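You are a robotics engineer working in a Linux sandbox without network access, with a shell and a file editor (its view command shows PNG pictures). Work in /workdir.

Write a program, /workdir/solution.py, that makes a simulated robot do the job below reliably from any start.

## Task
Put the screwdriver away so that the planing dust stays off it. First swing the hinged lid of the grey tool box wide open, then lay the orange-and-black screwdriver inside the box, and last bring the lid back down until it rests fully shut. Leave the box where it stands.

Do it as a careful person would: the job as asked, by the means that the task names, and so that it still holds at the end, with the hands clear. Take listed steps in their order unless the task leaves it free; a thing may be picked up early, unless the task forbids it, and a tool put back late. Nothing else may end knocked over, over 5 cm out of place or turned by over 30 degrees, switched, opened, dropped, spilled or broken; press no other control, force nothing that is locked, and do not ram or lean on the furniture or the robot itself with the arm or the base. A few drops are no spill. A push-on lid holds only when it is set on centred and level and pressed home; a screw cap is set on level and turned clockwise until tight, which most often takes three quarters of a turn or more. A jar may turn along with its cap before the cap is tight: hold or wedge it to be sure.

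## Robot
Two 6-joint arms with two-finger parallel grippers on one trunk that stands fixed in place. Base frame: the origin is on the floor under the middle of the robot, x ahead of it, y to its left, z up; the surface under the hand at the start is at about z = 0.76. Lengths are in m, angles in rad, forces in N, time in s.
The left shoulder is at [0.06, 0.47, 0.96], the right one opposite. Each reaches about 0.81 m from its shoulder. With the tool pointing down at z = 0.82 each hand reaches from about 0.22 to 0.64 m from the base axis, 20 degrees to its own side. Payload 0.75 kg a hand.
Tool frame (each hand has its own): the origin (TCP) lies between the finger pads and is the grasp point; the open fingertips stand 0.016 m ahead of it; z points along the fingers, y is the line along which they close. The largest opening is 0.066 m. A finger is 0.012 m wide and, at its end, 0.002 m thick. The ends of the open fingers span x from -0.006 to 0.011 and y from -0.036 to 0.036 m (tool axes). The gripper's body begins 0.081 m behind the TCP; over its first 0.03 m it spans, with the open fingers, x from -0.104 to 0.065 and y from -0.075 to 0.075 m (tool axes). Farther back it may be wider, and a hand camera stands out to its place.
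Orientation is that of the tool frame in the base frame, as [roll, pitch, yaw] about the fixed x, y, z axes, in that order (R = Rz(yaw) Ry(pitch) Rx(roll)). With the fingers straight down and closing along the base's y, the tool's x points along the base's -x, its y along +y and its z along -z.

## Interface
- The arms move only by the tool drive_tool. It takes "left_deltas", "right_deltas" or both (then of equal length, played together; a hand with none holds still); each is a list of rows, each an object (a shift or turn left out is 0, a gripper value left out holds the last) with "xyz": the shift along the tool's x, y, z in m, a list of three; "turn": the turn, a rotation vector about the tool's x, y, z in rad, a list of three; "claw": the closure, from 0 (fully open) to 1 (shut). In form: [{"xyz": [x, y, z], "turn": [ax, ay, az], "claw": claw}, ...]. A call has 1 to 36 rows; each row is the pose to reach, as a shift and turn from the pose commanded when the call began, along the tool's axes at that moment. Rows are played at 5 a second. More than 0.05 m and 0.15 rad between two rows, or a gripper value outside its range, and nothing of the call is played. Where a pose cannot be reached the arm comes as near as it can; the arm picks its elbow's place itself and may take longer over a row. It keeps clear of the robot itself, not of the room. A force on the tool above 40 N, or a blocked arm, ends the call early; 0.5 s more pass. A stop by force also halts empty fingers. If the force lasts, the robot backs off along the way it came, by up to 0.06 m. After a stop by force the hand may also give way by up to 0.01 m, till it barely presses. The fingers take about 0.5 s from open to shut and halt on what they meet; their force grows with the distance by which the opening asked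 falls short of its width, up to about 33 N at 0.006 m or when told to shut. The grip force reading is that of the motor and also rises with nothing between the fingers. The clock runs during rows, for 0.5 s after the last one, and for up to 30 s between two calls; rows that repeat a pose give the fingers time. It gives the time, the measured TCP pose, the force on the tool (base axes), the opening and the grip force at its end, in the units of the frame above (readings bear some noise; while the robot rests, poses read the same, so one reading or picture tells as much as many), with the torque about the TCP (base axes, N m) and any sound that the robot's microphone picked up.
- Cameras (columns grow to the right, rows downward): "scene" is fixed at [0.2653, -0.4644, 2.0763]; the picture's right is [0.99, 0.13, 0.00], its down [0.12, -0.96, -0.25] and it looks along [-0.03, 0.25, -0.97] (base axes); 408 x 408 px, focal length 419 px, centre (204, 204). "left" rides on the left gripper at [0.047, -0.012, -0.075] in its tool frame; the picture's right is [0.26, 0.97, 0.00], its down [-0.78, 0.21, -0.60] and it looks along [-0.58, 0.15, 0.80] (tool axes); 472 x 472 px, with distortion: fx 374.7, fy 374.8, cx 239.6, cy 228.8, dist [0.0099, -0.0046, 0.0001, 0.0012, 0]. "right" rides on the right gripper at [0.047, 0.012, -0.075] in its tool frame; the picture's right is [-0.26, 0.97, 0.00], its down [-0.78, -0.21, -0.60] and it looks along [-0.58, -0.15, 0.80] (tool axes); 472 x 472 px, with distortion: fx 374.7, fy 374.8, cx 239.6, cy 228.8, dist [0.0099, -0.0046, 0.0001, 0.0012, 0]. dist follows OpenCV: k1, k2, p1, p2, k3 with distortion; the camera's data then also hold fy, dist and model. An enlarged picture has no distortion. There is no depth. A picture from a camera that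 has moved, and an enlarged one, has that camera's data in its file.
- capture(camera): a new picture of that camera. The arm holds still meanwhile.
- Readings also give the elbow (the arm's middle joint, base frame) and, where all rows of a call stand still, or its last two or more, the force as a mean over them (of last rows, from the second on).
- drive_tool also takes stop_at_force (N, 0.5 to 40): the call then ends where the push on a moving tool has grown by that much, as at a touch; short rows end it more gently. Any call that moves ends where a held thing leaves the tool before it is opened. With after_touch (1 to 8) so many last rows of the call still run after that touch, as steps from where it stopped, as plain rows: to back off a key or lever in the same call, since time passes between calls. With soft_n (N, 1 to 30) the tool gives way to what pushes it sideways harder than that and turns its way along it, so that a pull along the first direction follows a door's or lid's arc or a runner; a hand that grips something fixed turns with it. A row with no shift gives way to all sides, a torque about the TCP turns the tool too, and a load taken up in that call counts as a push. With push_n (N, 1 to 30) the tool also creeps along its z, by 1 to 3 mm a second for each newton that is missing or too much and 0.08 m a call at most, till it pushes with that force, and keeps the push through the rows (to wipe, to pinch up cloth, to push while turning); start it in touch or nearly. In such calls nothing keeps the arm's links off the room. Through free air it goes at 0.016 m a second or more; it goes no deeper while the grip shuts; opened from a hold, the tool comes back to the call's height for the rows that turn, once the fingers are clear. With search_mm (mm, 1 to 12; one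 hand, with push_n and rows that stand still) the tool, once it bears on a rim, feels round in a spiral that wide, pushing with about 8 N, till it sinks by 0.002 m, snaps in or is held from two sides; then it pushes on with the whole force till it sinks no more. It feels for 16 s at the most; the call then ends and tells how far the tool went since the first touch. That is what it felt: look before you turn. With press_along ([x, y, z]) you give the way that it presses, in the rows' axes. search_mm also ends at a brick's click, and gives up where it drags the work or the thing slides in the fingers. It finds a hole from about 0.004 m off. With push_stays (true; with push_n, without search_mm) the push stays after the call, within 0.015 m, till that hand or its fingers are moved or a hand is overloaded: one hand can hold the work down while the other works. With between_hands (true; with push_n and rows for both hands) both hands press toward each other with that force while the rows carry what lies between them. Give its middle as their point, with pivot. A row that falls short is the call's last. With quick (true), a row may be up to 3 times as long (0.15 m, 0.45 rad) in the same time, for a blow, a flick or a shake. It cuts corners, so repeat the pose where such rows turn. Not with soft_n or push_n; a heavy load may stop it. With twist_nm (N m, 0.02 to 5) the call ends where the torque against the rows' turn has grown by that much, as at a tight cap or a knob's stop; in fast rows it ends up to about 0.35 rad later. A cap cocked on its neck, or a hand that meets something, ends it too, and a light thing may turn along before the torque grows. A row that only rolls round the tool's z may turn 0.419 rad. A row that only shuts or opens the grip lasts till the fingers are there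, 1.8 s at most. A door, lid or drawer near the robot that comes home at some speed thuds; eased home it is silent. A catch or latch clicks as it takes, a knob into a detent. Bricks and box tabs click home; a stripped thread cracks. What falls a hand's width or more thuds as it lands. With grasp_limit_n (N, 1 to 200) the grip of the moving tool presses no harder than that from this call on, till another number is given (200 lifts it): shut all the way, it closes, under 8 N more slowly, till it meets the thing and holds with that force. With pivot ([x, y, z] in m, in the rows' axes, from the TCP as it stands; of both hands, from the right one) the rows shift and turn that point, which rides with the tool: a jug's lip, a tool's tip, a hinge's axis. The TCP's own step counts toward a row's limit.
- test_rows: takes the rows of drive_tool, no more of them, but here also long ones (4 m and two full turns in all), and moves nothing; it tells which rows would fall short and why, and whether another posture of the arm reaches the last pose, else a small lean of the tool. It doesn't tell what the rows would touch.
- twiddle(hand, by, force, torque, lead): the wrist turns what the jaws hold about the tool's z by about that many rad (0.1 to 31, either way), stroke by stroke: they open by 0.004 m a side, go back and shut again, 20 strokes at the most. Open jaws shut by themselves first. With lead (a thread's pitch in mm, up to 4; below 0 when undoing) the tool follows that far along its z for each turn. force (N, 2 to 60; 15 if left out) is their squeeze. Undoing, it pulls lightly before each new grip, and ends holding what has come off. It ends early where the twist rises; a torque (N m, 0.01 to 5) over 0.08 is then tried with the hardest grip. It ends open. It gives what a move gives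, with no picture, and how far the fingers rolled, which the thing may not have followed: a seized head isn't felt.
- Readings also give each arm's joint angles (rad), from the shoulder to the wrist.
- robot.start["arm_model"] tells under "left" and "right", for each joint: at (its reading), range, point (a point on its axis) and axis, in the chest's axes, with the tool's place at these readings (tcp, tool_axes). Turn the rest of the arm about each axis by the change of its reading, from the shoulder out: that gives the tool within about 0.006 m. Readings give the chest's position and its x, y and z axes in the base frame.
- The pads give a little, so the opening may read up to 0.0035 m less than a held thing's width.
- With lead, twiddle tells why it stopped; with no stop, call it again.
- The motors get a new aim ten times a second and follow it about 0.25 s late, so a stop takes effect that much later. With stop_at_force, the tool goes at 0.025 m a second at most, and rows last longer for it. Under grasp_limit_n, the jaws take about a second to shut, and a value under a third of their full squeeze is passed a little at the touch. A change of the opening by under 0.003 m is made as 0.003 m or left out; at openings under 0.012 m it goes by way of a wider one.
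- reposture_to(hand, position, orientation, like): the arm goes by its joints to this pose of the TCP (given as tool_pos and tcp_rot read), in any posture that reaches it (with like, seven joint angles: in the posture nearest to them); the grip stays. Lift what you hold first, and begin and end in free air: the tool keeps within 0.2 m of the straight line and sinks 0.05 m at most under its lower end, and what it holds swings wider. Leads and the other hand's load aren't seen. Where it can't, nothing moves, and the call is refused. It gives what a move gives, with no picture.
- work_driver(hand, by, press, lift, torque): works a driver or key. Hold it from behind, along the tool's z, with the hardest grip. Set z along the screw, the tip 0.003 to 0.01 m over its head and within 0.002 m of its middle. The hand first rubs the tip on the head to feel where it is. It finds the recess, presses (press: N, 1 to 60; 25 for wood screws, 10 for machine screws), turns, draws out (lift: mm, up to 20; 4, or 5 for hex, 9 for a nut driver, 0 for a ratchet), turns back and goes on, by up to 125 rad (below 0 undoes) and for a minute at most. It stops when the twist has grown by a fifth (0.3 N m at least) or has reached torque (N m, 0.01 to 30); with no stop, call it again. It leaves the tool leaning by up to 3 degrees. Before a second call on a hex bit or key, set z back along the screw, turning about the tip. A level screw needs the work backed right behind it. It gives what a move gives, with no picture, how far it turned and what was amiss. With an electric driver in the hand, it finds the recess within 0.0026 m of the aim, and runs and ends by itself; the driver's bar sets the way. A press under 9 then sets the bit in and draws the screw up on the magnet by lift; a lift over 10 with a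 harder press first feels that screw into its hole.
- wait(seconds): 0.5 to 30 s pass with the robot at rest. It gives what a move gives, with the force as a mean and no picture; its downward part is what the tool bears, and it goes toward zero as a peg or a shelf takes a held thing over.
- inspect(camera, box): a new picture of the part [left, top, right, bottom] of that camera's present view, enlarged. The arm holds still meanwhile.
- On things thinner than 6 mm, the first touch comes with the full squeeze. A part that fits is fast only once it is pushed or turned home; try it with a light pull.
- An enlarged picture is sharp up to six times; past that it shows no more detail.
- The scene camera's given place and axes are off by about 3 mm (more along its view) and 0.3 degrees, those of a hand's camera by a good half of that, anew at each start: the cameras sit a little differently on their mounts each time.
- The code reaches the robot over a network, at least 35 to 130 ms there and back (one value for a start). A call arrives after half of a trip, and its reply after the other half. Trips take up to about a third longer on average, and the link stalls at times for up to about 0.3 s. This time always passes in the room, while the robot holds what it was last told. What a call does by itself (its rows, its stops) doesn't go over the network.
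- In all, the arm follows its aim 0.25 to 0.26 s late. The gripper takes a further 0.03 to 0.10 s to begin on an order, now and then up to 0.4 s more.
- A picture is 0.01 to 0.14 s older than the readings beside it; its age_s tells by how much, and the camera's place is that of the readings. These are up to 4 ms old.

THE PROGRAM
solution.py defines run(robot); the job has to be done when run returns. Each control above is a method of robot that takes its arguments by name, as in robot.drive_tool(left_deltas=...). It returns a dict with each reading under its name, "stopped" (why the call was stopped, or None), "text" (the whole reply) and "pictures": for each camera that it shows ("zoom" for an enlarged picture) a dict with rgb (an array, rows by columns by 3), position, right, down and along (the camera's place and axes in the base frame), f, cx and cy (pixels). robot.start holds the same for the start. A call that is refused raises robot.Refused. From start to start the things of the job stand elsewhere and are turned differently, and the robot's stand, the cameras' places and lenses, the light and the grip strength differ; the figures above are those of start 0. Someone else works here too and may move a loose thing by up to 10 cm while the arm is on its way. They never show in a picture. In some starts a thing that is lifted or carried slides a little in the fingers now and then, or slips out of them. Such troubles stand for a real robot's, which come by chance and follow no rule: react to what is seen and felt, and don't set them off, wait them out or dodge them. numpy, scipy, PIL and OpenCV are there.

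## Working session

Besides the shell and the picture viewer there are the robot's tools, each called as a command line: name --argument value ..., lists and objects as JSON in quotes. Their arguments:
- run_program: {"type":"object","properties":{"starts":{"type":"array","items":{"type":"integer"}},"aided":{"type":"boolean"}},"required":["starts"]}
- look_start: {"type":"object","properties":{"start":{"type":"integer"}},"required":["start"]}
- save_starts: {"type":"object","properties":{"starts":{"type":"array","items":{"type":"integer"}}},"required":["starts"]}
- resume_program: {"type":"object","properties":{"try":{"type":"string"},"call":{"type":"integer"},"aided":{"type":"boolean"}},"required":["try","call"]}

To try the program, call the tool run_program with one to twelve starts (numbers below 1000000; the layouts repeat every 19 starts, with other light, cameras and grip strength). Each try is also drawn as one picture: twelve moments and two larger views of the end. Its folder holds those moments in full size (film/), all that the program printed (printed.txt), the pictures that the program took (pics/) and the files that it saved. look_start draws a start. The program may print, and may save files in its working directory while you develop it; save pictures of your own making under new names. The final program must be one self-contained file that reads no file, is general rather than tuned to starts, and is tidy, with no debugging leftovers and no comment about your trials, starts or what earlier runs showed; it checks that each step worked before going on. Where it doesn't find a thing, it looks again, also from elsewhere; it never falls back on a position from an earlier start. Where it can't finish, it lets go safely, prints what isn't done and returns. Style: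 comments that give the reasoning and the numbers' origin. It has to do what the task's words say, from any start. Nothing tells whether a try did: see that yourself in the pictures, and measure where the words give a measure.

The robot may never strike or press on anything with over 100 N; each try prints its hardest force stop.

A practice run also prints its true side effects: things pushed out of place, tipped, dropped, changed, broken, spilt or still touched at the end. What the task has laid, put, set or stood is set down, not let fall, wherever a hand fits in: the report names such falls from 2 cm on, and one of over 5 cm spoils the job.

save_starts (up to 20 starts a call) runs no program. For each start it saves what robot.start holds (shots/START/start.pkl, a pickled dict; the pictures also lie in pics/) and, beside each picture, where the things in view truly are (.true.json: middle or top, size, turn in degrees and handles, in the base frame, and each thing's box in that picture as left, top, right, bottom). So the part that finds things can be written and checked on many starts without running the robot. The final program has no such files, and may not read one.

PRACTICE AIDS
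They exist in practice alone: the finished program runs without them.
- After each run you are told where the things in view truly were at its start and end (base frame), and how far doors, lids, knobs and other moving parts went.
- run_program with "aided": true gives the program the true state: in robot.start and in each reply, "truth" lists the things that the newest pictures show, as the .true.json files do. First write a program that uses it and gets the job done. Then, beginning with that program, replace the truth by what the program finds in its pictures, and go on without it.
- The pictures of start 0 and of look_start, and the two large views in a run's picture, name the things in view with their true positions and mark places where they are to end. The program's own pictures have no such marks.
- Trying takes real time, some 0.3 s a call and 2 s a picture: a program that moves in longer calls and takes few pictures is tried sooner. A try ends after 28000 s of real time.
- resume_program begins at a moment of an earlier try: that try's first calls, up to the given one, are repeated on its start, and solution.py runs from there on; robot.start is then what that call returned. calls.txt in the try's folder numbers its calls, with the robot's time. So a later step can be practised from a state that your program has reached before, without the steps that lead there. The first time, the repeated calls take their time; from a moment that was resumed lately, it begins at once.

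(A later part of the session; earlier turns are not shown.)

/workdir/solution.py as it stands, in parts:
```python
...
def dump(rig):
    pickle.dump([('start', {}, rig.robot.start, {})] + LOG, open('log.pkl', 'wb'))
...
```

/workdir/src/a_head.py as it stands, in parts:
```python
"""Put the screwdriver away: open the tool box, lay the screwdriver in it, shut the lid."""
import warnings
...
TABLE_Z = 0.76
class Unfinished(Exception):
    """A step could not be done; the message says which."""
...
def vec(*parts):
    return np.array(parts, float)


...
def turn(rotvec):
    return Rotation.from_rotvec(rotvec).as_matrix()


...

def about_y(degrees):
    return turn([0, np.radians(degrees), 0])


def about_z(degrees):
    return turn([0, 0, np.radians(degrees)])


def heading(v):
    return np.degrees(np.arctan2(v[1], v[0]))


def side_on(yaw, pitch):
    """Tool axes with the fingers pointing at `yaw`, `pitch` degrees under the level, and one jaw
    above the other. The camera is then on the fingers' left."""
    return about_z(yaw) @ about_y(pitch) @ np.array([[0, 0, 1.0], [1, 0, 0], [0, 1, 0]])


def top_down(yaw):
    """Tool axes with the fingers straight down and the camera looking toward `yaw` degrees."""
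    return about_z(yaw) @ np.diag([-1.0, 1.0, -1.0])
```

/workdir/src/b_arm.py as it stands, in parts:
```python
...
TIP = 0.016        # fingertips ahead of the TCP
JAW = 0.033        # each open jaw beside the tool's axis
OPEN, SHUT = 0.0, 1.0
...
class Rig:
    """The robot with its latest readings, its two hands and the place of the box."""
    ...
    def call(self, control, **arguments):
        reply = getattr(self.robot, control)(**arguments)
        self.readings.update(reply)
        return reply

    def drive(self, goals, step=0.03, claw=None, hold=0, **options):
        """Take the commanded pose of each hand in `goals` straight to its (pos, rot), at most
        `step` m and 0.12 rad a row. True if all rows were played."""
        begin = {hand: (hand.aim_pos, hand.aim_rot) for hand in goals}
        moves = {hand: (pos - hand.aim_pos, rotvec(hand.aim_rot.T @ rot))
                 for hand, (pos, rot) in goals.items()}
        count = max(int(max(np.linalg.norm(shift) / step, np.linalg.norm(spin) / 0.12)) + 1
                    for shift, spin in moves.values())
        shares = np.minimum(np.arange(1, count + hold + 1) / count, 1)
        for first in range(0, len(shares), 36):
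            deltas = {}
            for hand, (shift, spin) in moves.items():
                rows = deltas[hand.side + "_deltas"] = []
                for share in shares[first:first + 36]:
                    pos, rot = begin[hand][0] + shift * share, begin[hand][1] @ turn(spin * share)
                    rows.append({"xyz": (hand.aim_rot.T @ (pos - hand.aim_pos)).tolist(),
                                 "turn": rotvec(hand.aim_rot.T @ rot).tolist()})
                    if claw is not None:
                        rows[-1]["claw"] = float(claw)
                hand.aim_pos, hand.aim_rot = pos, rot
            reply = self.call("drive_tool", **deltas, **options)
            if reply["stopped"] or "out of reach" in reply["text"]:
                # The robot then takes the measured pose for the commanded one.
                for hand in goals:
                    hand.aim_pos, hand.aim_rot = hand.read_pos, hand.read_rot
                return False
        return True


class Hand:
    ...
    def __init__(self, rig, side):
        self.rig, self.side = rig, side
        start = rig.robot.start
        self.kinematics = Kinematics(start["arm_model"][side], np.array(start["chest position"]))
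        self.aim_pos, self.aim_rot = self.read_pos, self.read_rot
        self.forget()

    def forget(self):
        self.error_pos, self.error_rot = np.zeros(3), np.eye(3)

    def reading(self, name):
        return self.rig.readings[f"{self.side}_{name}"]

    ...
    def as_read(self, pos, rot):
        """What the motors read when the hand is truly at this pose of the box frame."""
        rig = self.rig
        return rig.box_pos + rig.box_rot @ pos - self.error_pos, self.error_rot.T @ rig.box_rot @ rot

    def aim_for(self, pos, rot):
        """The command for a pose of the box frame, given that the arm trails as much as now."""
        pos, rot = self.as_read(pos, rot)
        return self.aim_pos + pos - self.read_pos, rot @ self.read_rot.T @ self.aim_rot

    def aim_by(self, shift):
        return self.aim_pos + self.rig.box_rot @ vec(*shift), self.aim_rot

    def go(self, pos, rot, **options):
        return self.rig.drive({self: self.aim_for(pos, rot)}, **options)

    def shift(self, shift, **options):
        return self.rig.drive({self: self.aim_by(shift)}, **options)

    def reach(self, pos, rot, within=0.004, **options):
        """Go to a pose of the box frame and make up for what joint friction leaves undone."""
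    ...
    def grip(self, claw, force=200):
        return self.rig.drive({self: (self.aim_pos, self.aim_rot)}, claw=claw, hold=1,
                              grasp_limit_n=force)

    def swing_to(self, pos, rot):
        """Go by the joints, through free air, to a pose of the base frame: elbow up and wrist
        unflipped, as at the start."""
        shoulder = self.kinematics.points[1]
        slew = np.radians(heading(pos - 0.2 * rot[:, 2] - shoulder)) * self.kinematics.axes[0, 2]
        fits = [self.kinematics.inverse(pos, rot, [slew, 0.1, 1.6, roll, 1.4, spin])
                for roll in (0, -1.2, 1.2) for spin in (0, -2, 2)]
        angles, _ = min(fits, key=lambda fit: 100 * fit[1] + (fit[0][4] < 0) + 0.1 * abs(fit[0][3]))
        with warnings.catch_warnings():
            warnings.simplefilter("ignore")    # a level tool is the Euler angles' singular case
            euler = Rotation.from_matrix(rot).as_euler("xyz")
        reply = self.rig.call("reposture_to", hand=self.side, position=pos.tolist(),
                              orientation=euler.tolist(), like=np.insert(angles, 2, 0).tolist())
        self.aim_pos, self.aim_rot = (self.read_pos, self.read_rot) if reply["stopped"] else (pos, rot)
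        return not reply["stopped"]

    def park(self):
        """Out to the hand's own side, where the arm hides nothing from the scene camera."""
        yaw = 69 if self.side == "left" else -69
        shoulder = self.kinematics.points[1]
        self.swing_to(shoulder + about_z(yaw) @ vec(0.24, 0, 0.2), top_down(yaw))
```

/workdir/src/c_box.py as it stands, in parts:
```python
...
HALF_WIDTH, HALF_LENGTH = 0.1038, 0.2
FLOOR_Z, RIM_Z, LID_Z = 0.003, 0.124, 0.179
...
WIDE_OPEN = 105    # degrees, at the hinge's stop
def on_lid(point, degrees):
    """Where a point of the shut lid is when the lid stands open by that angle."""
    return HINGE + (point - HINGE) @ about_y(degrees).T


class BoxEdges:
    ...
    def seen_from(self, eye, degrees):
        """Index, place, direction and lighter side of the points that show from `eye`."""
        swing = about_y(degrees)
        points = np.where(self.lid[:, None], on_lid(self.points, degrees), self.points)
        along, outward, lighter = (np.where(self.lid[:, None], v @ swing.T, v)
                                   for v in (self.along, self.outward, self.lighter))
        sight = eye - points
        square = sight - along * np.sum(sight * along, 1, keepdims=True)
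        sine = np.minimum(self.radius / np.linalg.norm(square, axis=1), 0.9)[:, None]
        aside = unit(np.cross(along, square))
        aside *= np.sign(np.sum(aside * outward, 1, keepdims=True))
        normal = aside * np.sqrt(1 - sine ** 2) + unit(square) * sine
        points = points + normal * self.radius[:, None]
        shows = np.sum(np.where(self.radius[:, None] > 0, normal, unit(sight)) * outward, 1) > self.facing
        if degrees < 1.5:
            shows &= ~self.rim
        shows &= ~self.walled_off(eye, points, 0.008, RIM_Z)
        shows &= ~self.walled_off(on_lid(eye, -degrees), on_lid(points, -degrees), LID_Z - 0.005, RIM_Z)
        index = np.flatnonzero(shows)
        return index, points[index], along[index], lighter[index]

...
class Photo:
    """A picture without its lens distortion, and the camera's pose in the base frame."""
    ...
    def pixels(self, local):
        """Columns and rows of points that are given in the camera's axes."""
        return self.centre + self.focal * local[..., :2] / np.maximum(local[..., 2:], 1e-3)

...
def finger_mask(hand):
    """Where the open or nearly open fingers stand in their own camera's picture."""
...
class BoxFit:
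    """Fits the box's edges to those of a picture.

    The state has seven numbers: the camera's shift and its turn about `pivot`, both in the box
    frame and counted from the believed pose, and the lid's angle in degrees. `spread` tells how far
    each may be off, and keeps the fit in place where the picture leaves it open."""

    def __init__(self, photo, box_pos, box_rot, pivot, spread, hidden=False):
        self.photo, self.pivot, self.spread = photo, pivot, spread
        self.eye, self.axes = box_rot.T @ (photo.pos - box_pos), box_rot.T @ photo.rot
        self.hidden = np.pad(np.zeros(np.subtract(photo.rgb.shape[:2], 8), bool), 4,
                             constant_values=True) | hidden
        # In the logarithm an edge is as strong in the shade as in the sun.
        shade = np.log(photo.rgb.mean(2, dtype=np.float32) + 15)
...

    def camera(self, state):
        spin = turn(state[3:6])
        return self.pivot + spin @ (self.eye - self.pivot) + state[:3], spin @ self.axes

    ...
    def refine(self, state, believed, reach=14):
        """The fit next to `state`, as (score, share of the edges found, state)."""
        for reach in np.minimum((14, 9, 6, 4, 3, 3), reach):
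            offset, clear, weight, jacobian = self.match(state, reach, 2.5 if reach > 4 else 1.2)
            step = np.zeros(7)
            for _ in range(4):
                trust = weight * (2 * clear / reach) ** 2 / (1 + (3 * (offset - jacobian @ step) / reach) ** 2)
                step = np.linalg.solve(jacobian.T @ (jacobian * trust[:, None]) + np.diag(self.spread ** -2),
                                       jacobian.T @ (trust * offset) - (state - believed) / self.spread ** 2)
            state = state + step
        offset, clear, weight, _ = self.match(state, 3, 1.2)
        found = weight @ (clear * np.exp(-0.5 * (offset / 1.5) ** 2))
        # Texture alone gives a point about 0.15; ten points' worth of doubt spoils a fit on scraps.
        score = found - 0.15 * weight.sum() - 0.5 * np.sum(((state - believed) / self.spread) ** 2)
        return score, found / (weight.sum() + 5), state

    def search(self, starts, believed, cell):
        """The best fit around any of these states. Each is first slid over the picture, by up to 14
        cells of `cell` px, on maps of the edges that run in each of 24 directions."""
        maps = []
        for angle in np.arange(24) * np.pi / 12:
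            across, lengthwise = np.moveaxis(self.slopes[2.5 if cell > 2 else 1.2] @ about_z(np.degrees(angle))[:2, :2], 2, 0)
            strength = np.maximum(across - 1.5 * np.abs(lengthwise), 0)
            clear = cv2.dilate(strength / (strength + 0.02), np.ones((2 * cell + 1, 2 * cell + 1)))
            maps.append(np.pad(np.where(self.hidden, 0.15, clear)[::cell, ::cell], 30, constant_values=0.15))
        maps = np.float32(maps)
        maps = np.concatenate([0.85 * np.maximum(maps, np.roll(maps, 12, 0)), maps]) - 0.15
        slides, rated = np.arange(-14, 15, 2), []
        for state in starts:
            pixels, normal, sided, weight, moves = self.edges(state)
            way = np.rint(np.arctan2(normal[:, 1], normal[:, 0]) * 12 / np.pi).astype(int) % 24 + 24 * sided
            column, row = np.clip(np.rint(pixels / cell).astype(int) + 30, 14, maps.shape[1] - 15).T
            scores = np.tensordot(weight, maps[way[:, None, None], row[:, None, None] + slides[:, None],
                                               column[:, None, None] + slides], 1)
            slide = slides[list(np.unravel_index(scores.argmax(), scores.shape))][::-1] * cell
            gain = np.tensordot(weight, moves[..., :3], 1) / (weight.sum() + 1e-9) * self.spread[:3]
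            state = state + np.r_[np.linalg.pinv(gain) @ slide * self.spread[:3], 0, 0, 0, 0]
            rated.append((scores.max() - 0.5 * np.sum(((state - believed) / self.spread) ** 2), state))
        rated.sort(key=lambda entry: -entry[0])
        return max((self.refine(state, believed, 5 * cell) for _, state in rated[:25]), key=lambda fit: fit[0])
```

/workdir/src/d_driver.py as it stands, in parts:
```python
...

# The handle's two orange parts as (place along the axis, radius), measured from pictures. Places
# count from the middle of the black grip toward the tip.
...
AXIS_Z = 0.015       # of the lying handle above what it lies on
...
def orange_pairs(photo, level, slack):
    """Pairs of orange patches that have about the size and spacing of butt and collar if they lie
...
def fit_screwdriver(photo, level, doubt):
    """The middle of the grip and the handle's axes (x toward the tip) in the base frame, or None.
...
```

```bash
cd /workdir && python3 - <<'E'
import re
s=open('src/d_driver.py').read()
s=re.sub(r'BUTT = .*\n','BUTT = [(-0.045, 0.002), (-0.0439, 0.008), (-0.0412, 0.0132), (-0.0369, 0.0161), (-0.0282, 0.0159)]\n',s)
s=re.sub(r'COLLAR = .*\n','COLLAR = [(0.0343, 0.0121), (0.0509, 0.0133), (0.0557, 0.0108), (0.0581, 0.005)]\n',s)
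open('src/d_driver.py','w').write(s)
s=open('src/c_box.py').read()
s=s.replace('''frame and counted from the believed pose, and the lid's angle in degrees. `spread` tells how far
    each may be off, and keeps the fit in place where the picture leaves it open."""''','''frame and counted from the believed pose, and the lid's angle in degrees. `spread` tells how far
    the first six may be off, and keeps the fit in place where the picture leaves it open."""''')
s=s.replace('''    def camera(self, state):''','''    def leeway(self, believed):
        """A shut lid is held at its angle; any other may be some degrees off."""
        return np.r_[self.spread, 3 if believed[6] else 0.01]

    def camera(self, state):''')
s=s.replace('''as (score, share of the edges found, state)."""
''','''as (score, share of the edges found, state)."""
        leeway = self.leeway(believed)
''').replace('np.diag(self.spread ** -2)','np.diag(leeway ** -2)').replace('(state - believed) / self.spread ** 2)','(state - believed) / leeway ** 2)').replace('''score = found - 0.15 * weight.sum() - 0.5 * np.sum(((state - believed) / self.spread) ** 2)''','''score = found - 0.15 * weight.sum() - 0.5 * np.sum(((state - believed) / leeway) ** 2)''')
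s=s.replace('''rated.append((scores.max() - 0.5 * np.sum(((state - believed) / self.spread) ** 2), state))''','''rated.append((scores.max() - 0.5 * np.sum(((state - believed) / self.leeway(believed)) ** 2), state))''')
s=s.replace("return index, points[index], along[index], lighter[index]","return index, points[index], along[index], lighter[index] * (degrees < 60)")
open('src/c_box.py','w').write(s)
s=open('src/a_head.py').read()
s=s.replace('''def about_y(degrees):''','''def about_x(degrees):
    return turn([np.radians(degrees), 0, 0])


def about_y(degrees):''')
open('src/a_head.py','w').write(s)
s=open('src/b_arm.py').read()
s=s.replace('''    def drive(self, goals''','''    def photo(self, camera):
        return Photo(self.call("capture", camera=camera)["pictures"][camera])

    def drive(self, goals''')
s=s.replace('''        self.aim_pos, self.aim_rot = self.read_pos, self.read_rot
        self.forget()
''','''        self.aim_pos, self.aim_rot = self.read_pos, self.read_rot
        self.outward = 1 if side == "left" else -1    # the sign of y on its own side
        self.parked = False
        self.forget()
''')
s=s.replace('''        return not reply["stopped"]

    def park''','''        self.parked = False
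        return not reply["stopped"]

    def park''')
s=s.replace('''        yaw = 69 if self.side == "left" else -69
        shoulder = self.kinematics.points[1]
        self.swing_to(shoulder + about_z(yaw) @ vec(0.24, 0, 0.2), top_down(yaw))
''','''        if not self.parked:
            yaw, shoulder = 69 * self.outward, self.kinematics.points[1]
            self.parked = self.swing_to(shoulder + about_z(yaw) @ vec(0.24, 0, 0.2), top_down(yaw))
''')
open('src/b_arm.py','w').write(s)
E
cat > src/e_job.py <<'E'
# ---------------------------------------------------------------- looking

AJAR = 2.3           # degrees; the lid rests on its catch there
GOOD_SHARE = 0.45    # true fits find 0.55 to 0.8 of the edges


def locate_box(rig):
    """Find the box in the scene camera's picture, anywhere in front of the robot, and return the
    lid's angle. From above, a lid that is ajar looks shut."""
    middle = vec(0.37, 0.05, TABLE_Z)
    for _ in range(3):
        fit = BoxFit(rig.photo("scene"), middle, np.eye(3), np.zeros(3), vec(0.3, 0.3, 0.003, 0.002, 0.002, 1))
        places = [np.r_[-about_z(yaw) @ vec(x, y, 0), 0, 0, np.radians(yaw)]
                  for x in (-0.1, 0, 0.1) for y in np.linspace(-0.3, 0.3, 7) for yaw in range(-32, 33, 4)]
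        _, share, state = max((fit.search([np.r_[place, lid] for place in places], np.r_[np.zeros(6), lid], 2)
                               for lid in (0, WIDE_OPEN)), key=lambda result: result[0])
        if share > GOOD_SHARE:
            rig.box_rot = about_z(-np.degrees(state[5]))
            rig.box_pos = middle - rig.box_rot @ vec(*state[:2], 0)
            return state[6]
        rig.left.park()
        rig.right.park()
    raise Unfinished("the tool box was not found")


def sight(hand, guesses, wide):
    """Fit the box in a new picture of this hand's camera, from each of these believed states.
    `wide` is for a new posture, where the readings may be off by 30 mm and 8 degrees."""
    box_rot = hand.error_rot.T @ hand.rig.box_rot
    fit = BoxFit(hand.rig.photo(hand.side), hand.read_pos - box_rot @ hand.pos, box_rot, hand.pos,
                 np.repeat([0.012, 0.06] if wide else [0.0045, 0.03], 3), finger_mask(hand))
    if wide:
        tilts = (-6, -2, 2, 6)
        changes = np.array([np.r_[fit.axes[:, 2] * depth, fit.axes @ np.radians([nod, pan, roll]), 0]
                            for depth in (-0.014, 0, 0.014) for nod in tilts for pan in tilts
                            for roll in np.linspace(-10, 10, 9)])
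        fits = [fit.search(guess + changes, guess, 3) for guess in guesses]
    else:
        fits = [fit.refine(guess, guess) for guess in guesses]
    _, share, state = max(fits, key=lambda result: result[0])
    return state if share > GOOD_SHARE else None


def look(hand, lids, wide=False):
    """Measure where the hand truly is and return the lid's angle, which is near one of `lids`."""
    guesses = [np.r_[np.zeros(6), lid] for lid in lids]
    state = sight(hand, guesses, wide)
    if state is None:    # once more, from a little higher
        hand.shift([0, 0, 0.02] if wide else [0, 0, 0])
        state = sight(hand, guesses, True)
    if state is None:
        raise Unfinished(f"the {hand.side} camera did not find the tool box")
    box_rot = hand.rig.box_rot
    hand.error_pos = hand.error_pos + box_rot @ state[:3]
    hand.error_rot = box_rot @ turn(state[3:6]) @ box_rot.T @ hand.error_rot
    return state[6]


def come_to_see(hand, pos, rot, above, lids):
    """Take up a new posture from `above` it (the arm follows a descent closely, a rise not) and
    look."""
    hand.forget()
    if not (hand.swing_to(*hand.as_read(pos + above, rot)) and hand.go(pos, rot, claw=OPEN)):
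        if np.linalg.norm(hand.pos - pos) > 0.04:
            raise Unfinished(f"the {hand.side} hand was stopped on its way to the tool box")
    return look(hand, lids, wide=True)


def withdraw(hand):
    """Let go, back off and park."""
    if hand.parked:
        return
    if hand.rig.box_pos is not None:
        if hand.rot[2, 2] > -0.8:    # a level hand may have its fingers under the lid
            hand.shift(-0.06 * hand.rot[:, 2] * [1, 1, 0], step=0.015, claw=OPEN if hand.gap > 0.01 else None)
        hand.shift([0, 0, max(0.28 - hand.pos[2], 0)])
        if hand.rot[2, 2] < -0.8:    # and an upright one may be next to the open lid
            hand.shift([0, hand.outward * max(0.33 - hand.outward * hand.pos[1], 0), 0])
    hand.park()


# ---------------------------------------------------------------- the lid

# The catch holds more than the empty box weighs, so one hand pulls at the tab while the other keeps
# the body down. Neither can follow the lid's whole arc in a grip without dragging the box, so from
# 20 degrees on the lid rides on shut fingers, which reach in from both ends like rods.
PINCH_ROT = side_on(0, 20)    # the lower fingertip under the tab, the upper one on the flat top
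PINCH_POS = vec(-HALF_WIDTH, 0, 0.1205) - PINCH_ROT @ vec(0, -JAW, TIP)
PROP_ANGLE = 20


def end_rot(rig):
    """The right hand square to the box's end: its fingertips hold on the wall only within about 15
    degrees of that. On a box turned clockwise it splits the difference, to stay off the robot."""
    return side_on(90 - min(heading(rig.box_rot[:, 0]), 0) / 2, 8)


def under_lid(rig, degrees, out=0.0):
    """The pose at which the right hand's shut fingers bear the lid's rim at this angle, or `out`
    of it along the fingers. They taper, and are 20 mm from their axis where the rim lies on them."""
    rot = side_on(np.interp(degrees, [20, 60], [heading(end_rot(rig)[:, 2]), 80]), 8)
    tip = vec(-0.06, -0.168, RIM_Z - np.interp(degrees, [30, 90], [0.02, 0.012]))
    return on_lid(tip, degrees) - rot[:, 2] * (TIP + out), rot


def behind_lid(degrees, out=0.0):
    """The same for the left hand's fingers, against the lid's top."""
    rot = side_on(-78, 8) @ about_z(180)
    return on_lid(vec(-0.055, 0.165, LID_Z + 0.014), degrees) - rot[:, 2] * (TIP + out), rot


def end_view(hand):
    """A pose, in the posture of the two above, from which the camera sees both box and lid."""
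    rot = side_on(-90 * hand.outward, 12) @ about_z(90 + 90 * hand.outward)
    return vec(-0.085, 0.31 * hand.outward, 0.18), rot


def see_end(hand, lid):
    return come_to_see(hand, *end_view(hand), vec(0, 0.03 * hand.outward, 0.13), [lid])


def see_front(hand):
    return come_to_see(hand, PINCH_POS + [-0.07, 0, 0.04], PINCH_ROT, vec(-0.01, 0, 0.11), [0, AJAR])


def pinch_lid(left, lid):
    """The jaws clear the lid by only 4 mm a side, so the hand looks at every step."""
    pos, rot = on_lid(PINCH_POS, lid), about_y(lid) @ PINCH_ROT
    for offset in ([-0.035, 0, 0.025], [-0.015, 0, 0.012]):
        left.go(pos + offset, rot, step=0.01)
        look(left, [lid])
    for _ in range(4):
        left.go(pos + [-0.014, 0, 0], rot, step=0.004)
        look(left, [lid])
        if left.pos[2] < pos[2] + 0.0015:
            break
    for _ in range(4):
        left.shift([pos[0] + 0.002 - left.pos[0], 0, 0], step=0.004)
        look(left, [lid])
        if left.pos[0] > pos[0] - 0.002:
            break
    left.grip(SHUT)
    if not 0.054 < left.gap < 0.063:    # 0.055 from tab to top, taken aslant
        raise Unfinished("the fingers did not get hold of the lid")


def pull_catch(rig, grip_pos, harder):
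    """Pull the tab up step by step while the right fingertips press on the end wall and drag it
    down. Both arms give about 1 mm a newton, so the shifts are forces more than ways."""
    left, right = rig.left, rig.right

    def both(up, inward, down):
        return rig.drive({left: left.aim_by([0, 0, up]), right: right.aim_by([0, inward, -down])}, step=0.003)

    both(0.016, 0.022 + harder, 0.003)
    for pull in range(10):
        whole = both(0.008, 0.0015, 0.003 if pull < 2 else 0.001)
        if left.gap < 0.05:
            raise Unfinished("the lid slipped out of the fingers")
        if left.pos[2] > grip_pos[2] + 0.008:
            # Either the lid has come up or the whole box; the hand rides on the lid in both cases.
            state = sight(left, [np.r_[on_lid(grip_pos, lid) - left.pos, 0, 0, 0, lid]
                                 for lid in (0, 3, 5, 7, 9, 11, 13)], False)
            if state is not None and state[6] > AJAR:
                return
        if not whole or left.pos[2] > grip_pos[2] + 0.04:
            break
    left.go(grip_pos, left.rot, step=0.005)
    raise Unfinished("the lid's catch did not give")


def lower_lid(rig, degrees):
    """Bring the lid down on the right hand's fingers, and let it slide off their taper."""
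    right = rig.right
    for angle in np.linspace(degrees, 14, int((degrees - 14) / 8) + 2)[1:]:
        right.go(*under_lid(rig, angle), step=0.008)
    rot = end_rot(rig)
    for out, height in ((0.005, 0.140), (0.015, 0.133), (0.025, 0.129), (0.035, 0.128), (0.06, 0.128)):
        right.go(vec(-0.06, -0.168, height) - rot[:, 2] * (TIP + out), rot, step=0.003)


def carry_lid(rig, angles):
    """Take the lid over its point of balance, near 68 degrees, between the fingers of both hands.
    They leave it 11 degrees of play, so that they never squeeze it."""
    for angle in angles:
        if not rig.drive({rig.right: rig.right.aim_for(*under_lid(rig, min(angle, 90))),
                          rig.left: rig.left.aim_for(*behind_lid(angle + 11))}, step=0.008):
            print("A hand fell short along the lid's arc.")


def open_lid(rig, attempt):
    left, right = rig.left, rig.right
    if locate_box(rig) > 90:
        return
    # The right fingertips go on the end wall, near its front and just under the rim.
    hold_rot = end_rot(rig)
    hold_pos = vec(-0.068, -HALF_LENGTH, 0.108) - hold_rot[:, 2] * TIP
    come_to_see(right, hold_pos + [0, -0.07, 0.03], hold_rot, vec(0, -0.01, 0.17), [0, AJAR])
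    lid = AJAR if see_front(left) > AJAR / 2 else 0
    right.go(hold_pos + [0, -0.025, 0.01], hold_rot, step=0.01)
    look(right, [lid])
    right.go(hold_pos + [0, -0.005, 0], hold_rot, step=0.005, claw=SHUT)
    pinch_lid(left, lid)
    grip_pos, grip_rot = on_lid(left.pos, -lid), about_y(-lid) @ left.rot
    if not lid:
        pull_catch(rig, grip_pos, 0.005 * attempt)

    right.reach(hold_pos + [0, -0.03, 0.035], hold_rot, within=0.008)
    for angle in (12, PROP_ANGLE):
        left.go(on_lid(grip_pos, angle), about_y(angle) @ grip_rot, step=0.008)
    left.reach(on_lid(grip_pos, PROP_ANGLE), about_y(PROP_ANGLE) @ grip_rot, within=0.008, step=0.008)
    if left.gap < 0.05:
        raise Unfinished("the lid slipped out of the fingers")
    right.reach(*under_lid(rig, PROP_ANGLE - 3, 0.05))
    right.go(*under_lid(rig, PROP_ANGLE - 3), step=0.01)
    right.reach(*under_lid(rig, PROP_ANGLE), step=0.005)
    left.grip(OPEN)
    left.shift(left.rot @ vec(0, -0.005, -0.03), step=0.006)
    left.shift([-0.04, 0, 0.03])
    left.shift([-0.02, 0.15, 0.06])
    try:
        if see_end(left, PROP_ANGLE) < PROP_ANGLE - 8:
            raise Unfinished("the lid does not lie on the right hand's fingers")
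    except Unfinished:
        lower_lid(rig, PROP_ANGLE)
        raise

    left.go(*behind_lid(70, 0.1), claw=SHUT)
    left.reach(*behind_lid(70))
    for angle in (28, 36, 44, 51, 58):
        right.go(*under_lid(rig, angle), step=0.008)
    carry_lid(rig, (66, 74, 82, 90, 98, 104))
    rig.drive({right: right.aim_for(*under_lid(rig, 90, 0.1)), left: left.aim_for(*behind_lid(115, 0.1))})
    left.go(*end_view(left), claw=OPEN)
    if look(left, [WIDE_OPEN], wide=True) < WIDE_OPEN - 10:
        raise Unfinished("the lid did not come wide open")


def press_home(left):
    """Press on the lid's front edge, harder and harder, until the catch clicks."""
    rot = side_on(0, 45)
    pos = vec(-0.08, 0.03, LID_Z) - rot[:, 2] * TIP
    left.reach(pos + [-0.04, 0, 0.05], rot, within=0.01, claw=SHUT)
    left.go(pos + [0, 0, 0.015], rot)
    for _ in range(8):
        if not left.shift([0, 0, -0.01], step=0.005) or "click" in left.rig.readings["text"]:
            break
    left.reach(pos + [0, 0, 0.04], rot, within=0.02)
    left.go(pos + [-0.06, 0, 0.04], rot, claw=OPEN)
    left.go(PINCH_POS + [-0.07, 0, 0.04], PINCH_ROT)


def shut_lid(rig, attempt):
    left, right = rig.left, rig.right
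    if locate_box(rig) > 90:
        for hand in (left, right):
            see_end(hand, WIDE_OPEN)
        rig.drive({right: right.aim_for(*under_lid(rig, 88, 0.1)), left: left.aim_for(*behind_lid(115, 0.1))},
                  claw=SHUT)
        left.reach(*behind_lid(115))
        right.reach(*under_lid(rig, 88))
        carry_lid(rig, (93, 85, 77, 69, 61, 53, 45))
        left.go(*behind_lid(62, 0.1))
        lower_lid(rig, 45)
        withdraw(right)
        left.go(*end_view(left), claw=OPEN)
        withdraw(left)
    if see_front(left) > AJAR / 2:
        press_home(left)
        if look(left, [0, AJAR], wide=True) > AJAR / 2:
            raise Unfinished("the lid's catch did not take")


# ---------------------------------------------------------------- the screwdriver

# The gripper's body, in tool axes.
GRIPPER = np.array([[x, y, z] for x in np.linspace(-0.104, 0.065, 7) for y in np.linspace(-0.075, 0.075, 5)
                    for z in (-0.081, -0.11, -0.14)])
GRIP_DEPTH = 0.007    # the handle's axis beyond the TCP; the fingertips then stay 6 mm over the table
LOOK_OFFSETS = vec(-0.05, 0, 0.11), vec(-0.04, 0, 0.055)    # in the handle's axes; both orange parts show


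def clearance(pos, rot):
    """How far the gripper's body stays from the box and its open lid."""
    points = pos + GRIPPER @ rot.T
    return min(np.linalg.norm(np.maximum(np.abs(part - [0, 0, height]) - [HALF_WIDTH, HALF_LENGTH, half], 0),
                              axis=1).min()
               for part, height, half in ((points, 0.062, 0.062), (on_lid(points, -WIDE_OPEN), 0.16, 0.04)))


def grasp_pose(middle, axes, lean, roll=0.0):
    """The hand over the handle, leaning toward its butt and rolled about it by so many degrees."""
    rot = axes @ about_x(roll) @ about_y(-lean) @ top_down(0)
    return middle - GRIP_DEPTH * rot[:, 2], rot


def stretch(rig):
    """From 0 for a box near the right shoulder to 1 for one at the end of the arm's reach."""
    spot = rig.box_pos + rig.box_rot @ vec(0, -0.1, 0)
    return np.interp(np.linalg.norm((spot - rig.right.kinematics.points[1])[:2]), [0.52, 0.6], [0, 1])


def laying_pose(rig, lean):
    """The screwdriver along the box's floor, tip to the left. The gripper's body dips under the
    rim, so it goes in the middle of the box's width and keeps off the end wall."""
    slope = np.radians(lean)
    room = 0.065 / np.cos(slope) + 0.1 * np.tan(slope) + 0.04 - 0.018 * stretch(rig)
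    return grasp_pose(vec(0, room - HALF_LENGTH, FLOOR_Z + AXIS_Z), about_z(90), lean)


def in_box(middle):
    return abs(middle[0]) < HALF_WIDTH and abs(middle[1]) < HALF_LENGTH and middle[2] < RIM_Z / 2


def screwdriver_from_above(rig):
    """The handle's middle and axes in the box frame by the scene camera, or None."""
    photo, level = rig.photo("scene"), TABLE_Z + AXIS_Z
    spots = {tuple(np.round(one[1] + other[1], 6) / 2) for one, other in orange_pairs(photo, level, 0.25)}
    for spot in sorted(spots, key=lambda spot: np.linalg.norm(spot - rig.box_pos))[:6]:
        local = (spot - photo.pos) @ photo.rot
        half = 0.13 * photo.focal[0] / local[2]
        middle = np.clip(photo.pixels(local), half, np.subtract(photo.rgb.shape[1::-1], half))
        reply = rig.call("inspect", camera="scene", box=np.r_[middle - half, middle + half].astype(int).tolist())
        found = fit_screwdriver(Photo(reply["pictures"]["zoom"]), level, 0.001)
        if found:
            return rig.box_rot.T @ (found[0] - rig.box_pos), rig.box_rot.T @ found[1]
    return None


def screwdriver_from_hand(hand):
    """The same by a hand's camera, as that hand must go to meet it."""
    found = fit_screwdriver(hand.rig.photo(hand.side), TABLE_Z + AXIS_Z - hand.error_pos[2], 0.015)
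    if not found:
        return None
    to_box = hand.rig.box_rot.T @ hand.error_rot
    return hand.pos + to_box @ (found[0] - hand.read_pos), about_z(heading(to_box @ found[1][:, 0]))


def wrist_yaw(rig, middle, axes):
    """The handle's heading in the box frame, counted so that the wrist, which turns 175 degrees
    either way from the arm's own heading, can follow. Beyond that the jaws turn the handle."""
    arm = heading(middle - rig.box_rot.T @ (rig.right.kinematics.points[1] - rig.box_pos))
    return arm + np.clip((heading(axes[:, 0]) - arm + 180) % 360 - 180, -168, 168)


def plan_grasp(rig, middle, axes):
    """The lean and roll that keep the gripper off the box. A far box asks for a lean, too."""
    def cost(tilt):
        pos, rot = grasp_pose(middle, axes, *tilt)
        room = min(clearance(pos + axes @ offset, rot) for offset in (np.zeros(3), *LOOK_OFFSETS))
        return 2000 * max(0.03 - room, 0) + abs(tilt[0] - 15 * stretch(rig)) + 1.2 * abs(tilt[1])

    return min(((lean, roll) for lean in range(-15, 19, 3) for roll in range(-15, 16, 3)), key=cost)


def holds_handle(hand):
    return 0.022 < hand.gap < 0.04    # the grip is 27 to 34 mm thick


def pick_screwdriver(rig, middle, axes):
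    """Returns the hand's yaw and lean."""
    hand = rig.right
    hand.forget()
    yaw = wrist_yaw(rig, middle, axes)
    tilt = plan_grasp(rig, middle, about_z(yaw))
    pos, rot = grasp_pose(middle, about_z(yaw), *tilt)
    hand.swing_to(*hand.as_read(pos + [0, 0, 0.22], rot))
    for offset in LOOK_OFFSETS:
        for _ in range(3):
            hand.go(pos + about_z(yaw) @ offset, rot, claw=OPEN)
            found = screwdriver_from_hand(hand)
            if not found or abs(wrist_yaw(rig, *found) - yaw) > 90:
                raise Unfinished("the screwdriver is not where it was seen")
            moved, middle = np.linalg.norm(found[0] - middle), found[0]
            yaw = wrist_yaw(rig, *found)
            if moved > 0.04:
                tilt = plan_grasp(rig, middle, about_z(yaw))
            pos, rot = grasp_pose(middle, about_z(yaw), *tilt)
            if moved < 0.02:
                break
    # Jaws at 54 mm leave 10 mm a side and keep off what lies beside the handle.
    hand.reach(pos - 0.035 * rot[:, 2], rot, within=0.003, claw=0.18)
    hand.go(pos, rot, step=0.008, stop_at_force=15)
    if hand.pos[2] > pos[2] + 0.003:
        hand.go(pos, rot, step=0.004, stop_at_force=15)
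    if hand.pos[2] > pos[2] + 0.008:
        raise Unfinished("the fingers met something above the screwdriver")
    hand.grip(SHUT)
    if holds_handle(hand):
        hand.shift([0, 0, 0.06], step=0.012)
    if not holds_handle(hand):
        raise Unfinished("the fingers did not get hold of the screwdriver")
    return yaw, tilt[0]


def set_down(hand, pos, rot):
    """Lower the screwdriver until it bears on what is under it, and open the jaws."""
    hand.reach(pos + [0, 0, 0.03], rot, within=0.006, step=0.015)
    hand.go(pos + [0, 0, 0.012], rot, step=0.006)
    for _ in range(8):
        height = hand.pos[2]
        if not hand.shift([0, 0, -0.005], step=0.003) or hand.pos[2] > height - 0.002:
            break
    hand.grip(0.2)


def lay_screwdriver(rig, yaw, lean):
    hand = rig.right
    pos, rot = laying_pose(rig, lean)
    # Turn beside the box, 4 cm over its rim, where the shaft sweeps clear of the lid and the robot.
    beside, above = vec(-0.04, -0.33, 0.185), pos * [1, 1, 0] + [0, 0, 0.185]
    first = yaw + np.clip(90 - yaw, -40, 40)
    route = [(hand.pos * [1, 1, 0] + [0, 0, 0.185], hand.rot)]
    route += [(beside, about_z(angle - 90) @ rot) for angle in np.linspace(first, 90, int(abs(90 - first) / 120) + 2)]
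    for waypoint in route + [(above, rot)]:
        hand.go(*waypoint, step=0.025)
        if not holds_handle(hand):
            raise Unfinished("the screwdriver slipped out of the fingers")
    hand.reach(above - [0, 0, 0.02], rot)
    set_down(hand, pos, rot)
    hand.go(pos + [0, 0, 0.11], rot, step=0.015)
    hand.go(pos + [0, -0.04, 0.14], rot, claw=OPEN)


def stow_screwdriver(rig, attempt):
    hand = rig.right
    if locate_box(rig) < 90:
        raise Unfinished("the lid did not stay open")
    # The handle will block the camera, so the hand's error over the box is measured beforehand.
    pos, rot = laying_pose(rig, 15 * stretch(rig))
    come_to_see(hand, vec(0, -0.2, 0.24), rot, vec(-0.02, -0.13, 0.06), [WIDE_OPEN])
    hand.go(pos + [0, -0.04, 0.17], rot)
    look(hand, [WIDE_OPEN])
    error = hand.error_pos, hand.error_rot
    withdraw(hand)
    found = screwdriver_from_above(rig)
    if not found:
        raise Unfinished("the screwdriver was not found")
    yaw, lean = pick_screwdriver(rig, *found)
    hand.error_pos, hand.error_rot = error
    lay_screwdriver(rig, yaw, lean)
    found = screwdriver_from_hand(hand)
    if not (found and in_box(found[0])):
        raise Unfinished("the screwdriver does not lie in the box")


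# ---------------------------------------------------------------- the job

STEPS = (("open the lid", open_lid), ("lay the screwdriver in the box", stow_screwdriver),
         ("shut the lid", shut_lid))


def run(robot):
    """Each step starts with a look at how things stand and ends with both hands parked, so a step
    that fails can simply be begun again."""
    rig = Rig(robot)
    for number, (name, step) in enumerate(STEPS):
        done = False
        for attempt in range(ATTEMPTS):
            try:
                step(rig, attempt)
                done = True
            except (Unfinished, robot.Refused) as trouble:
                print(f"Trying to {name}: {trouble}.")
            withdraw(rig.right)
            withdraw(rig.left)
            if done:
                break
        else:
            print("Not done:", "; ".join(name for name, _ in STEPS[number:]) + ".")
            return
    print("The screwdriver lies in the tool box and the lid is shut.")
E
cat > src/z_dev.py <<'E'


import pickle, traceback
np.set_printoptions(precision=4, suppress=True, linewidth=250)
ATTEMPTS = 2
LOG = []; TRUTH = {}; FITS = []
_call = Rig.call
def _logged(self, control, **kw):
    r = _call(self, control, **kw)
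    for t in r.get('truth') or []: TRUTH[t['name']] = t
    import sys
    f = sys._getframe(1); st = []
    while f: st.append(f.f_code.co_name); f = f.f_back
    st = [s for s in st if s not in ('drive', 'go', 'shift', 'reach', 'photo', 'grip', '<module>', 'wrapped', 'both', '_logged')][:2]
    LOG.append((control, kw, r, dict(box=(self.box_pos, self.box_rot), where=st, **{h.side: (h.error_pos, h.error_rot, h.aim_pos, h.aim_rot) for h in (self.left, self.right)})))
    s = ''
    if control in ('drive_tool', 'reposture_to') and self.box_pos is not None:
        for h in (self.left, self.right):
            if h.side + '_deltas' in kw or kw.get('hand') == h.side:
                s += ' %s %s lag %s F %s g%.1f' % (h.side[0], (h.pos * 1000).round().astype(int), ((h.aim_pos - h.read_pos) * 1000).round().astype(int), np.round(h.reading('force')).astype(int), h.gap * 1000)
        b, l, d = (TRUTH.get(n) for n in ('tool box', 'tool box lid', 'cross screwdriver'))
        if b and l: s += ' | box %s %d t%d lid %.1f' % (b['centre'][:2], b['yaw'], b['tilt'], l['now'])
        if d and any('screw' in x or 'set_' in x for x in st): s += ' sd %s y%d t%d' % ((self.box_rot.T @ (np.array(d['handles'][0]) - self.box_pos) * 1000).round().astype(int), d['yaw'], d['tilt'])
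        print(len(LOG), st[0] + s)
    if r.get('stopped') or 'out of reach' in r['text']: print('   !!', len(LOG), (r['stopped'] or [l for l in r['text'].split('\n') if 'out of reach' in l][0])[:200])
    for l in r['text'].split('\n'):
        if any(w in l for w in ('sound', 'hear', 'click', 'thud')): print('   ))', len(LOG), l[:120])
    return r
Rig.call = _logged
_refine = BoxFit.refine
def _r(self, *a, **k):
    out = _refine(self, *a, **k); FITS.append(out); return out
BoxFit.refine = _r
def _wrap(name, show):
    fn = globals()[name]
    def wrapped(*a, **k):
        FITS.clear(); out = fn(*a, **k); print('   ..', len(LOG), name, show(out, *a)); return out
    globals()[name] = wrapped
def _fit(out, *a):
    sc, sh, x = max(FITS, key=lambda f: f[0]); l = TRUTH.get('tool box lid')
    return 'score %.0f share %.2f %s %s lid %.1f (%s)' % (sc, sh, (x[:3] * 1000).round(1), np.degrees(x[3:6]).round(1), x[6], l and l['now'])
_wrap('sight', _fit); _wrap('locate_box', _fit)
for _n in ('screwdriver_from_above', 'screwdriver_from_hand'): _wrap(_n, lambda o, *a: o and ((o[0] * 1000).round(1), round(heading(o[1][:, 0]))))
_wrap('plan_grasp', lambda o, *a: o)
_run = run
def run(robot):
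    for t in robot.start.get('truth') or []: TRUTH[t['name']] = t
    try: _run(robot)
    except Exception: traceback.print_exc(); print(traceback.format_exc())
    finally: pickle.dump([('start', {}, robot.start, {})] + LOG, open('log.pkl', 'wb'))
E
cat > mk.sh <<'E'
#!/bin/sh
cd /workdir; cat src/a_head.py src/b_arm.py src/c_box.py src/d_driver.py src/e_job.py $( [ "$1" = final ] || echo src/z_dev.py ) > solution.py; python3 -m py_compile solution.py
E
chmod +x mk.sh; ./mk.sh
```

```text
(no output)
```

run_program --starts '[2]' --aided true

```text
start 2: the program ran to its end; ended at 95 s after 57 calls; force stops 0; side effects: tool box was pushed out of place; picture: runs/031_start2/film.png
truly, at the start (base frame, m): tool box lid middle [0.363, 0.057, 0.927], turned to -0.0 degrees (shut 0.0, open 105.0); cross screwdriver middle [0.422, -0.384, 0.775], turned -98.0 degrees; tool box middle [0.364, 0.057, 0.821], turned -86.0 degrees
truly, at the end (base frame, m): tool box lid middle [0.386, 0.102, 0.927], turned to -0.0 degrees (shut 0.0, open 105.0); cross screwdriver middle [0.422, -0.384, 0.775], turned -98.0 degrees; tool box middle [0.387, 0.102, 0.822], turned -89.0 degrees
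truly, parts that move: tool box lid turns from 0 (shut) to 105 (open) degrees: -0 at the start, -0 to 0.1 on the way, -0 at the end
-2.1 -0.8] lid 0.0 (-0.0)
37 open_lid r [ -70 -241  121] lag [3 2 1] F [-8 -4  7] g65.6 | box [0.375, 0.078] -88 t0 lid -0.0
   .. 38 sight score 52 share 0.79 [-2.5  2.6  0.4] [-0.4  0.   0.6] lid -0.0 (-0.0)
39 open_lid r [ -67 -221  110] lag [2 2 2] F [-7 -5  7] g0.0 | box [0.375, 0.078] -88 t0 lid -0.0
40 pinch_lid l [-143    1  178] lag [ 1 -2  8] F [-1 -8 -1] g65.8 | box [0.375, 0.078] -88 t0 lid -0.0
   .. 41 sight score 98 share 0.73 [ 4.7  2.8 -3.4] [-0.6  0.7 -1.1] lid 0.0 (-0.0)
42 pinch_lid l [-123    2  174] lag [ 2 -4  3] F [-2 11  4] g65.8 | box [0.375, 0.078] -88 t0 lid -0.0
   .. 43 sight score 86 share 0.70 [ 3.9 -2.1 -2.1] [-0.1 -0.5 -1. ] lid 0.0 (-0.0)
44 pinch_lid l [-120   -1  157] lag [-1 -4  3] F [ 0 14  5] g65.8 | box [0.375, 0.078] -88 t0 lid -0.0
   .. 45 sight score 104 share 0.75 [ 0.2 -0.1 -0.5] [-0.3 -0.2 -0.2] lid -0.0 (-0.0)
46 pinch_lid l [-109    0  156] lag [ 3 -4  4] F [-3  8  5] g65.8 | box [0.375, 0.078] -88 t0 lid -0.0
   .. 47 sight score 95 share 0.73 [ 0.1  0.  -0. ] [ 0.1 -0.3 -0.1] lid -0.0 (-0.0)
48 pinch_lid l [-109   -1  156] lag [ 3 -3  4] F [-5 12  4] g58.3 | box [0.376, 0.078] -88 t0 lid -0.0
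49 pull_catch l [-102   11  156] lag [ -4 -15  19] F [-2 14 -5] g58.1 r [ -56 -207  107] lag [-9 14  2] F [ -7 -28  12] g0.0 | box [0.385, 0.093] -88 t0 lid -0.0
50 pull_catch l [-102   11  157] lag [ -4 -16  27] F [ -1  13 -13] g57.4 r [ -56 -204  106] lag [-10  13   0] F [ -6 -25  14] g0.0 | box [0.386, 0.096] -88 t0 lid 0.0
51 pull_catch l [-106   -1  176] lag [ 0 -4 16] F [0 3 0] g0.0 r [ -63 -194  101] lag [-2  5  1] F [ 0 -2  0] g0.0 | box [0.387, 0.102] -89 t0 lid -0.0
   !! 51 stopped in row 3 (left hand): the held thing left the tool; the commanded pose is now the measured one
Trying to open the lid: the lid slipped out of the fingers.
52 withdraw r [ -66 -251   93] lag [ 2 -3  8] F [  8   4 -13] g0.0 | box [0.387, 0.102] -89 t0 lid -0.0
53 withdraw r [ -67 -255  280] lag [2 1 8] F [ 0 -1 -8] g0.0 | box [0.387, 0.102] -89 t0 lid -0.0
54 swing_to r [-294 -756  378] lag [208 511 -89] F [ 2 -2 -8] g0.0 | box [0.387, 0.102] -89 t0 lid -0.0
55 withdraw l [-161    0  178] lag [-1 -1 -2] F [ 3 10  2] g0.0 | box [0.387, 0.102] -89 t0 lid -0.0
56 withdraw l [-163   -1  268] lag [ 0  0 10] F [ 0  0 -8] g0.0 | box [0.387, 0.102] -89 t0 lid -0.0
57 swing_to l [-205  622  395] lag [  68 -620 -117] F [ 3  5 -2] g0.0 | box [0.387, 0.102] -89 t0 lid -0.0
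Not done: open the lid; lay the screwdriver in the box; shut the lid.
```

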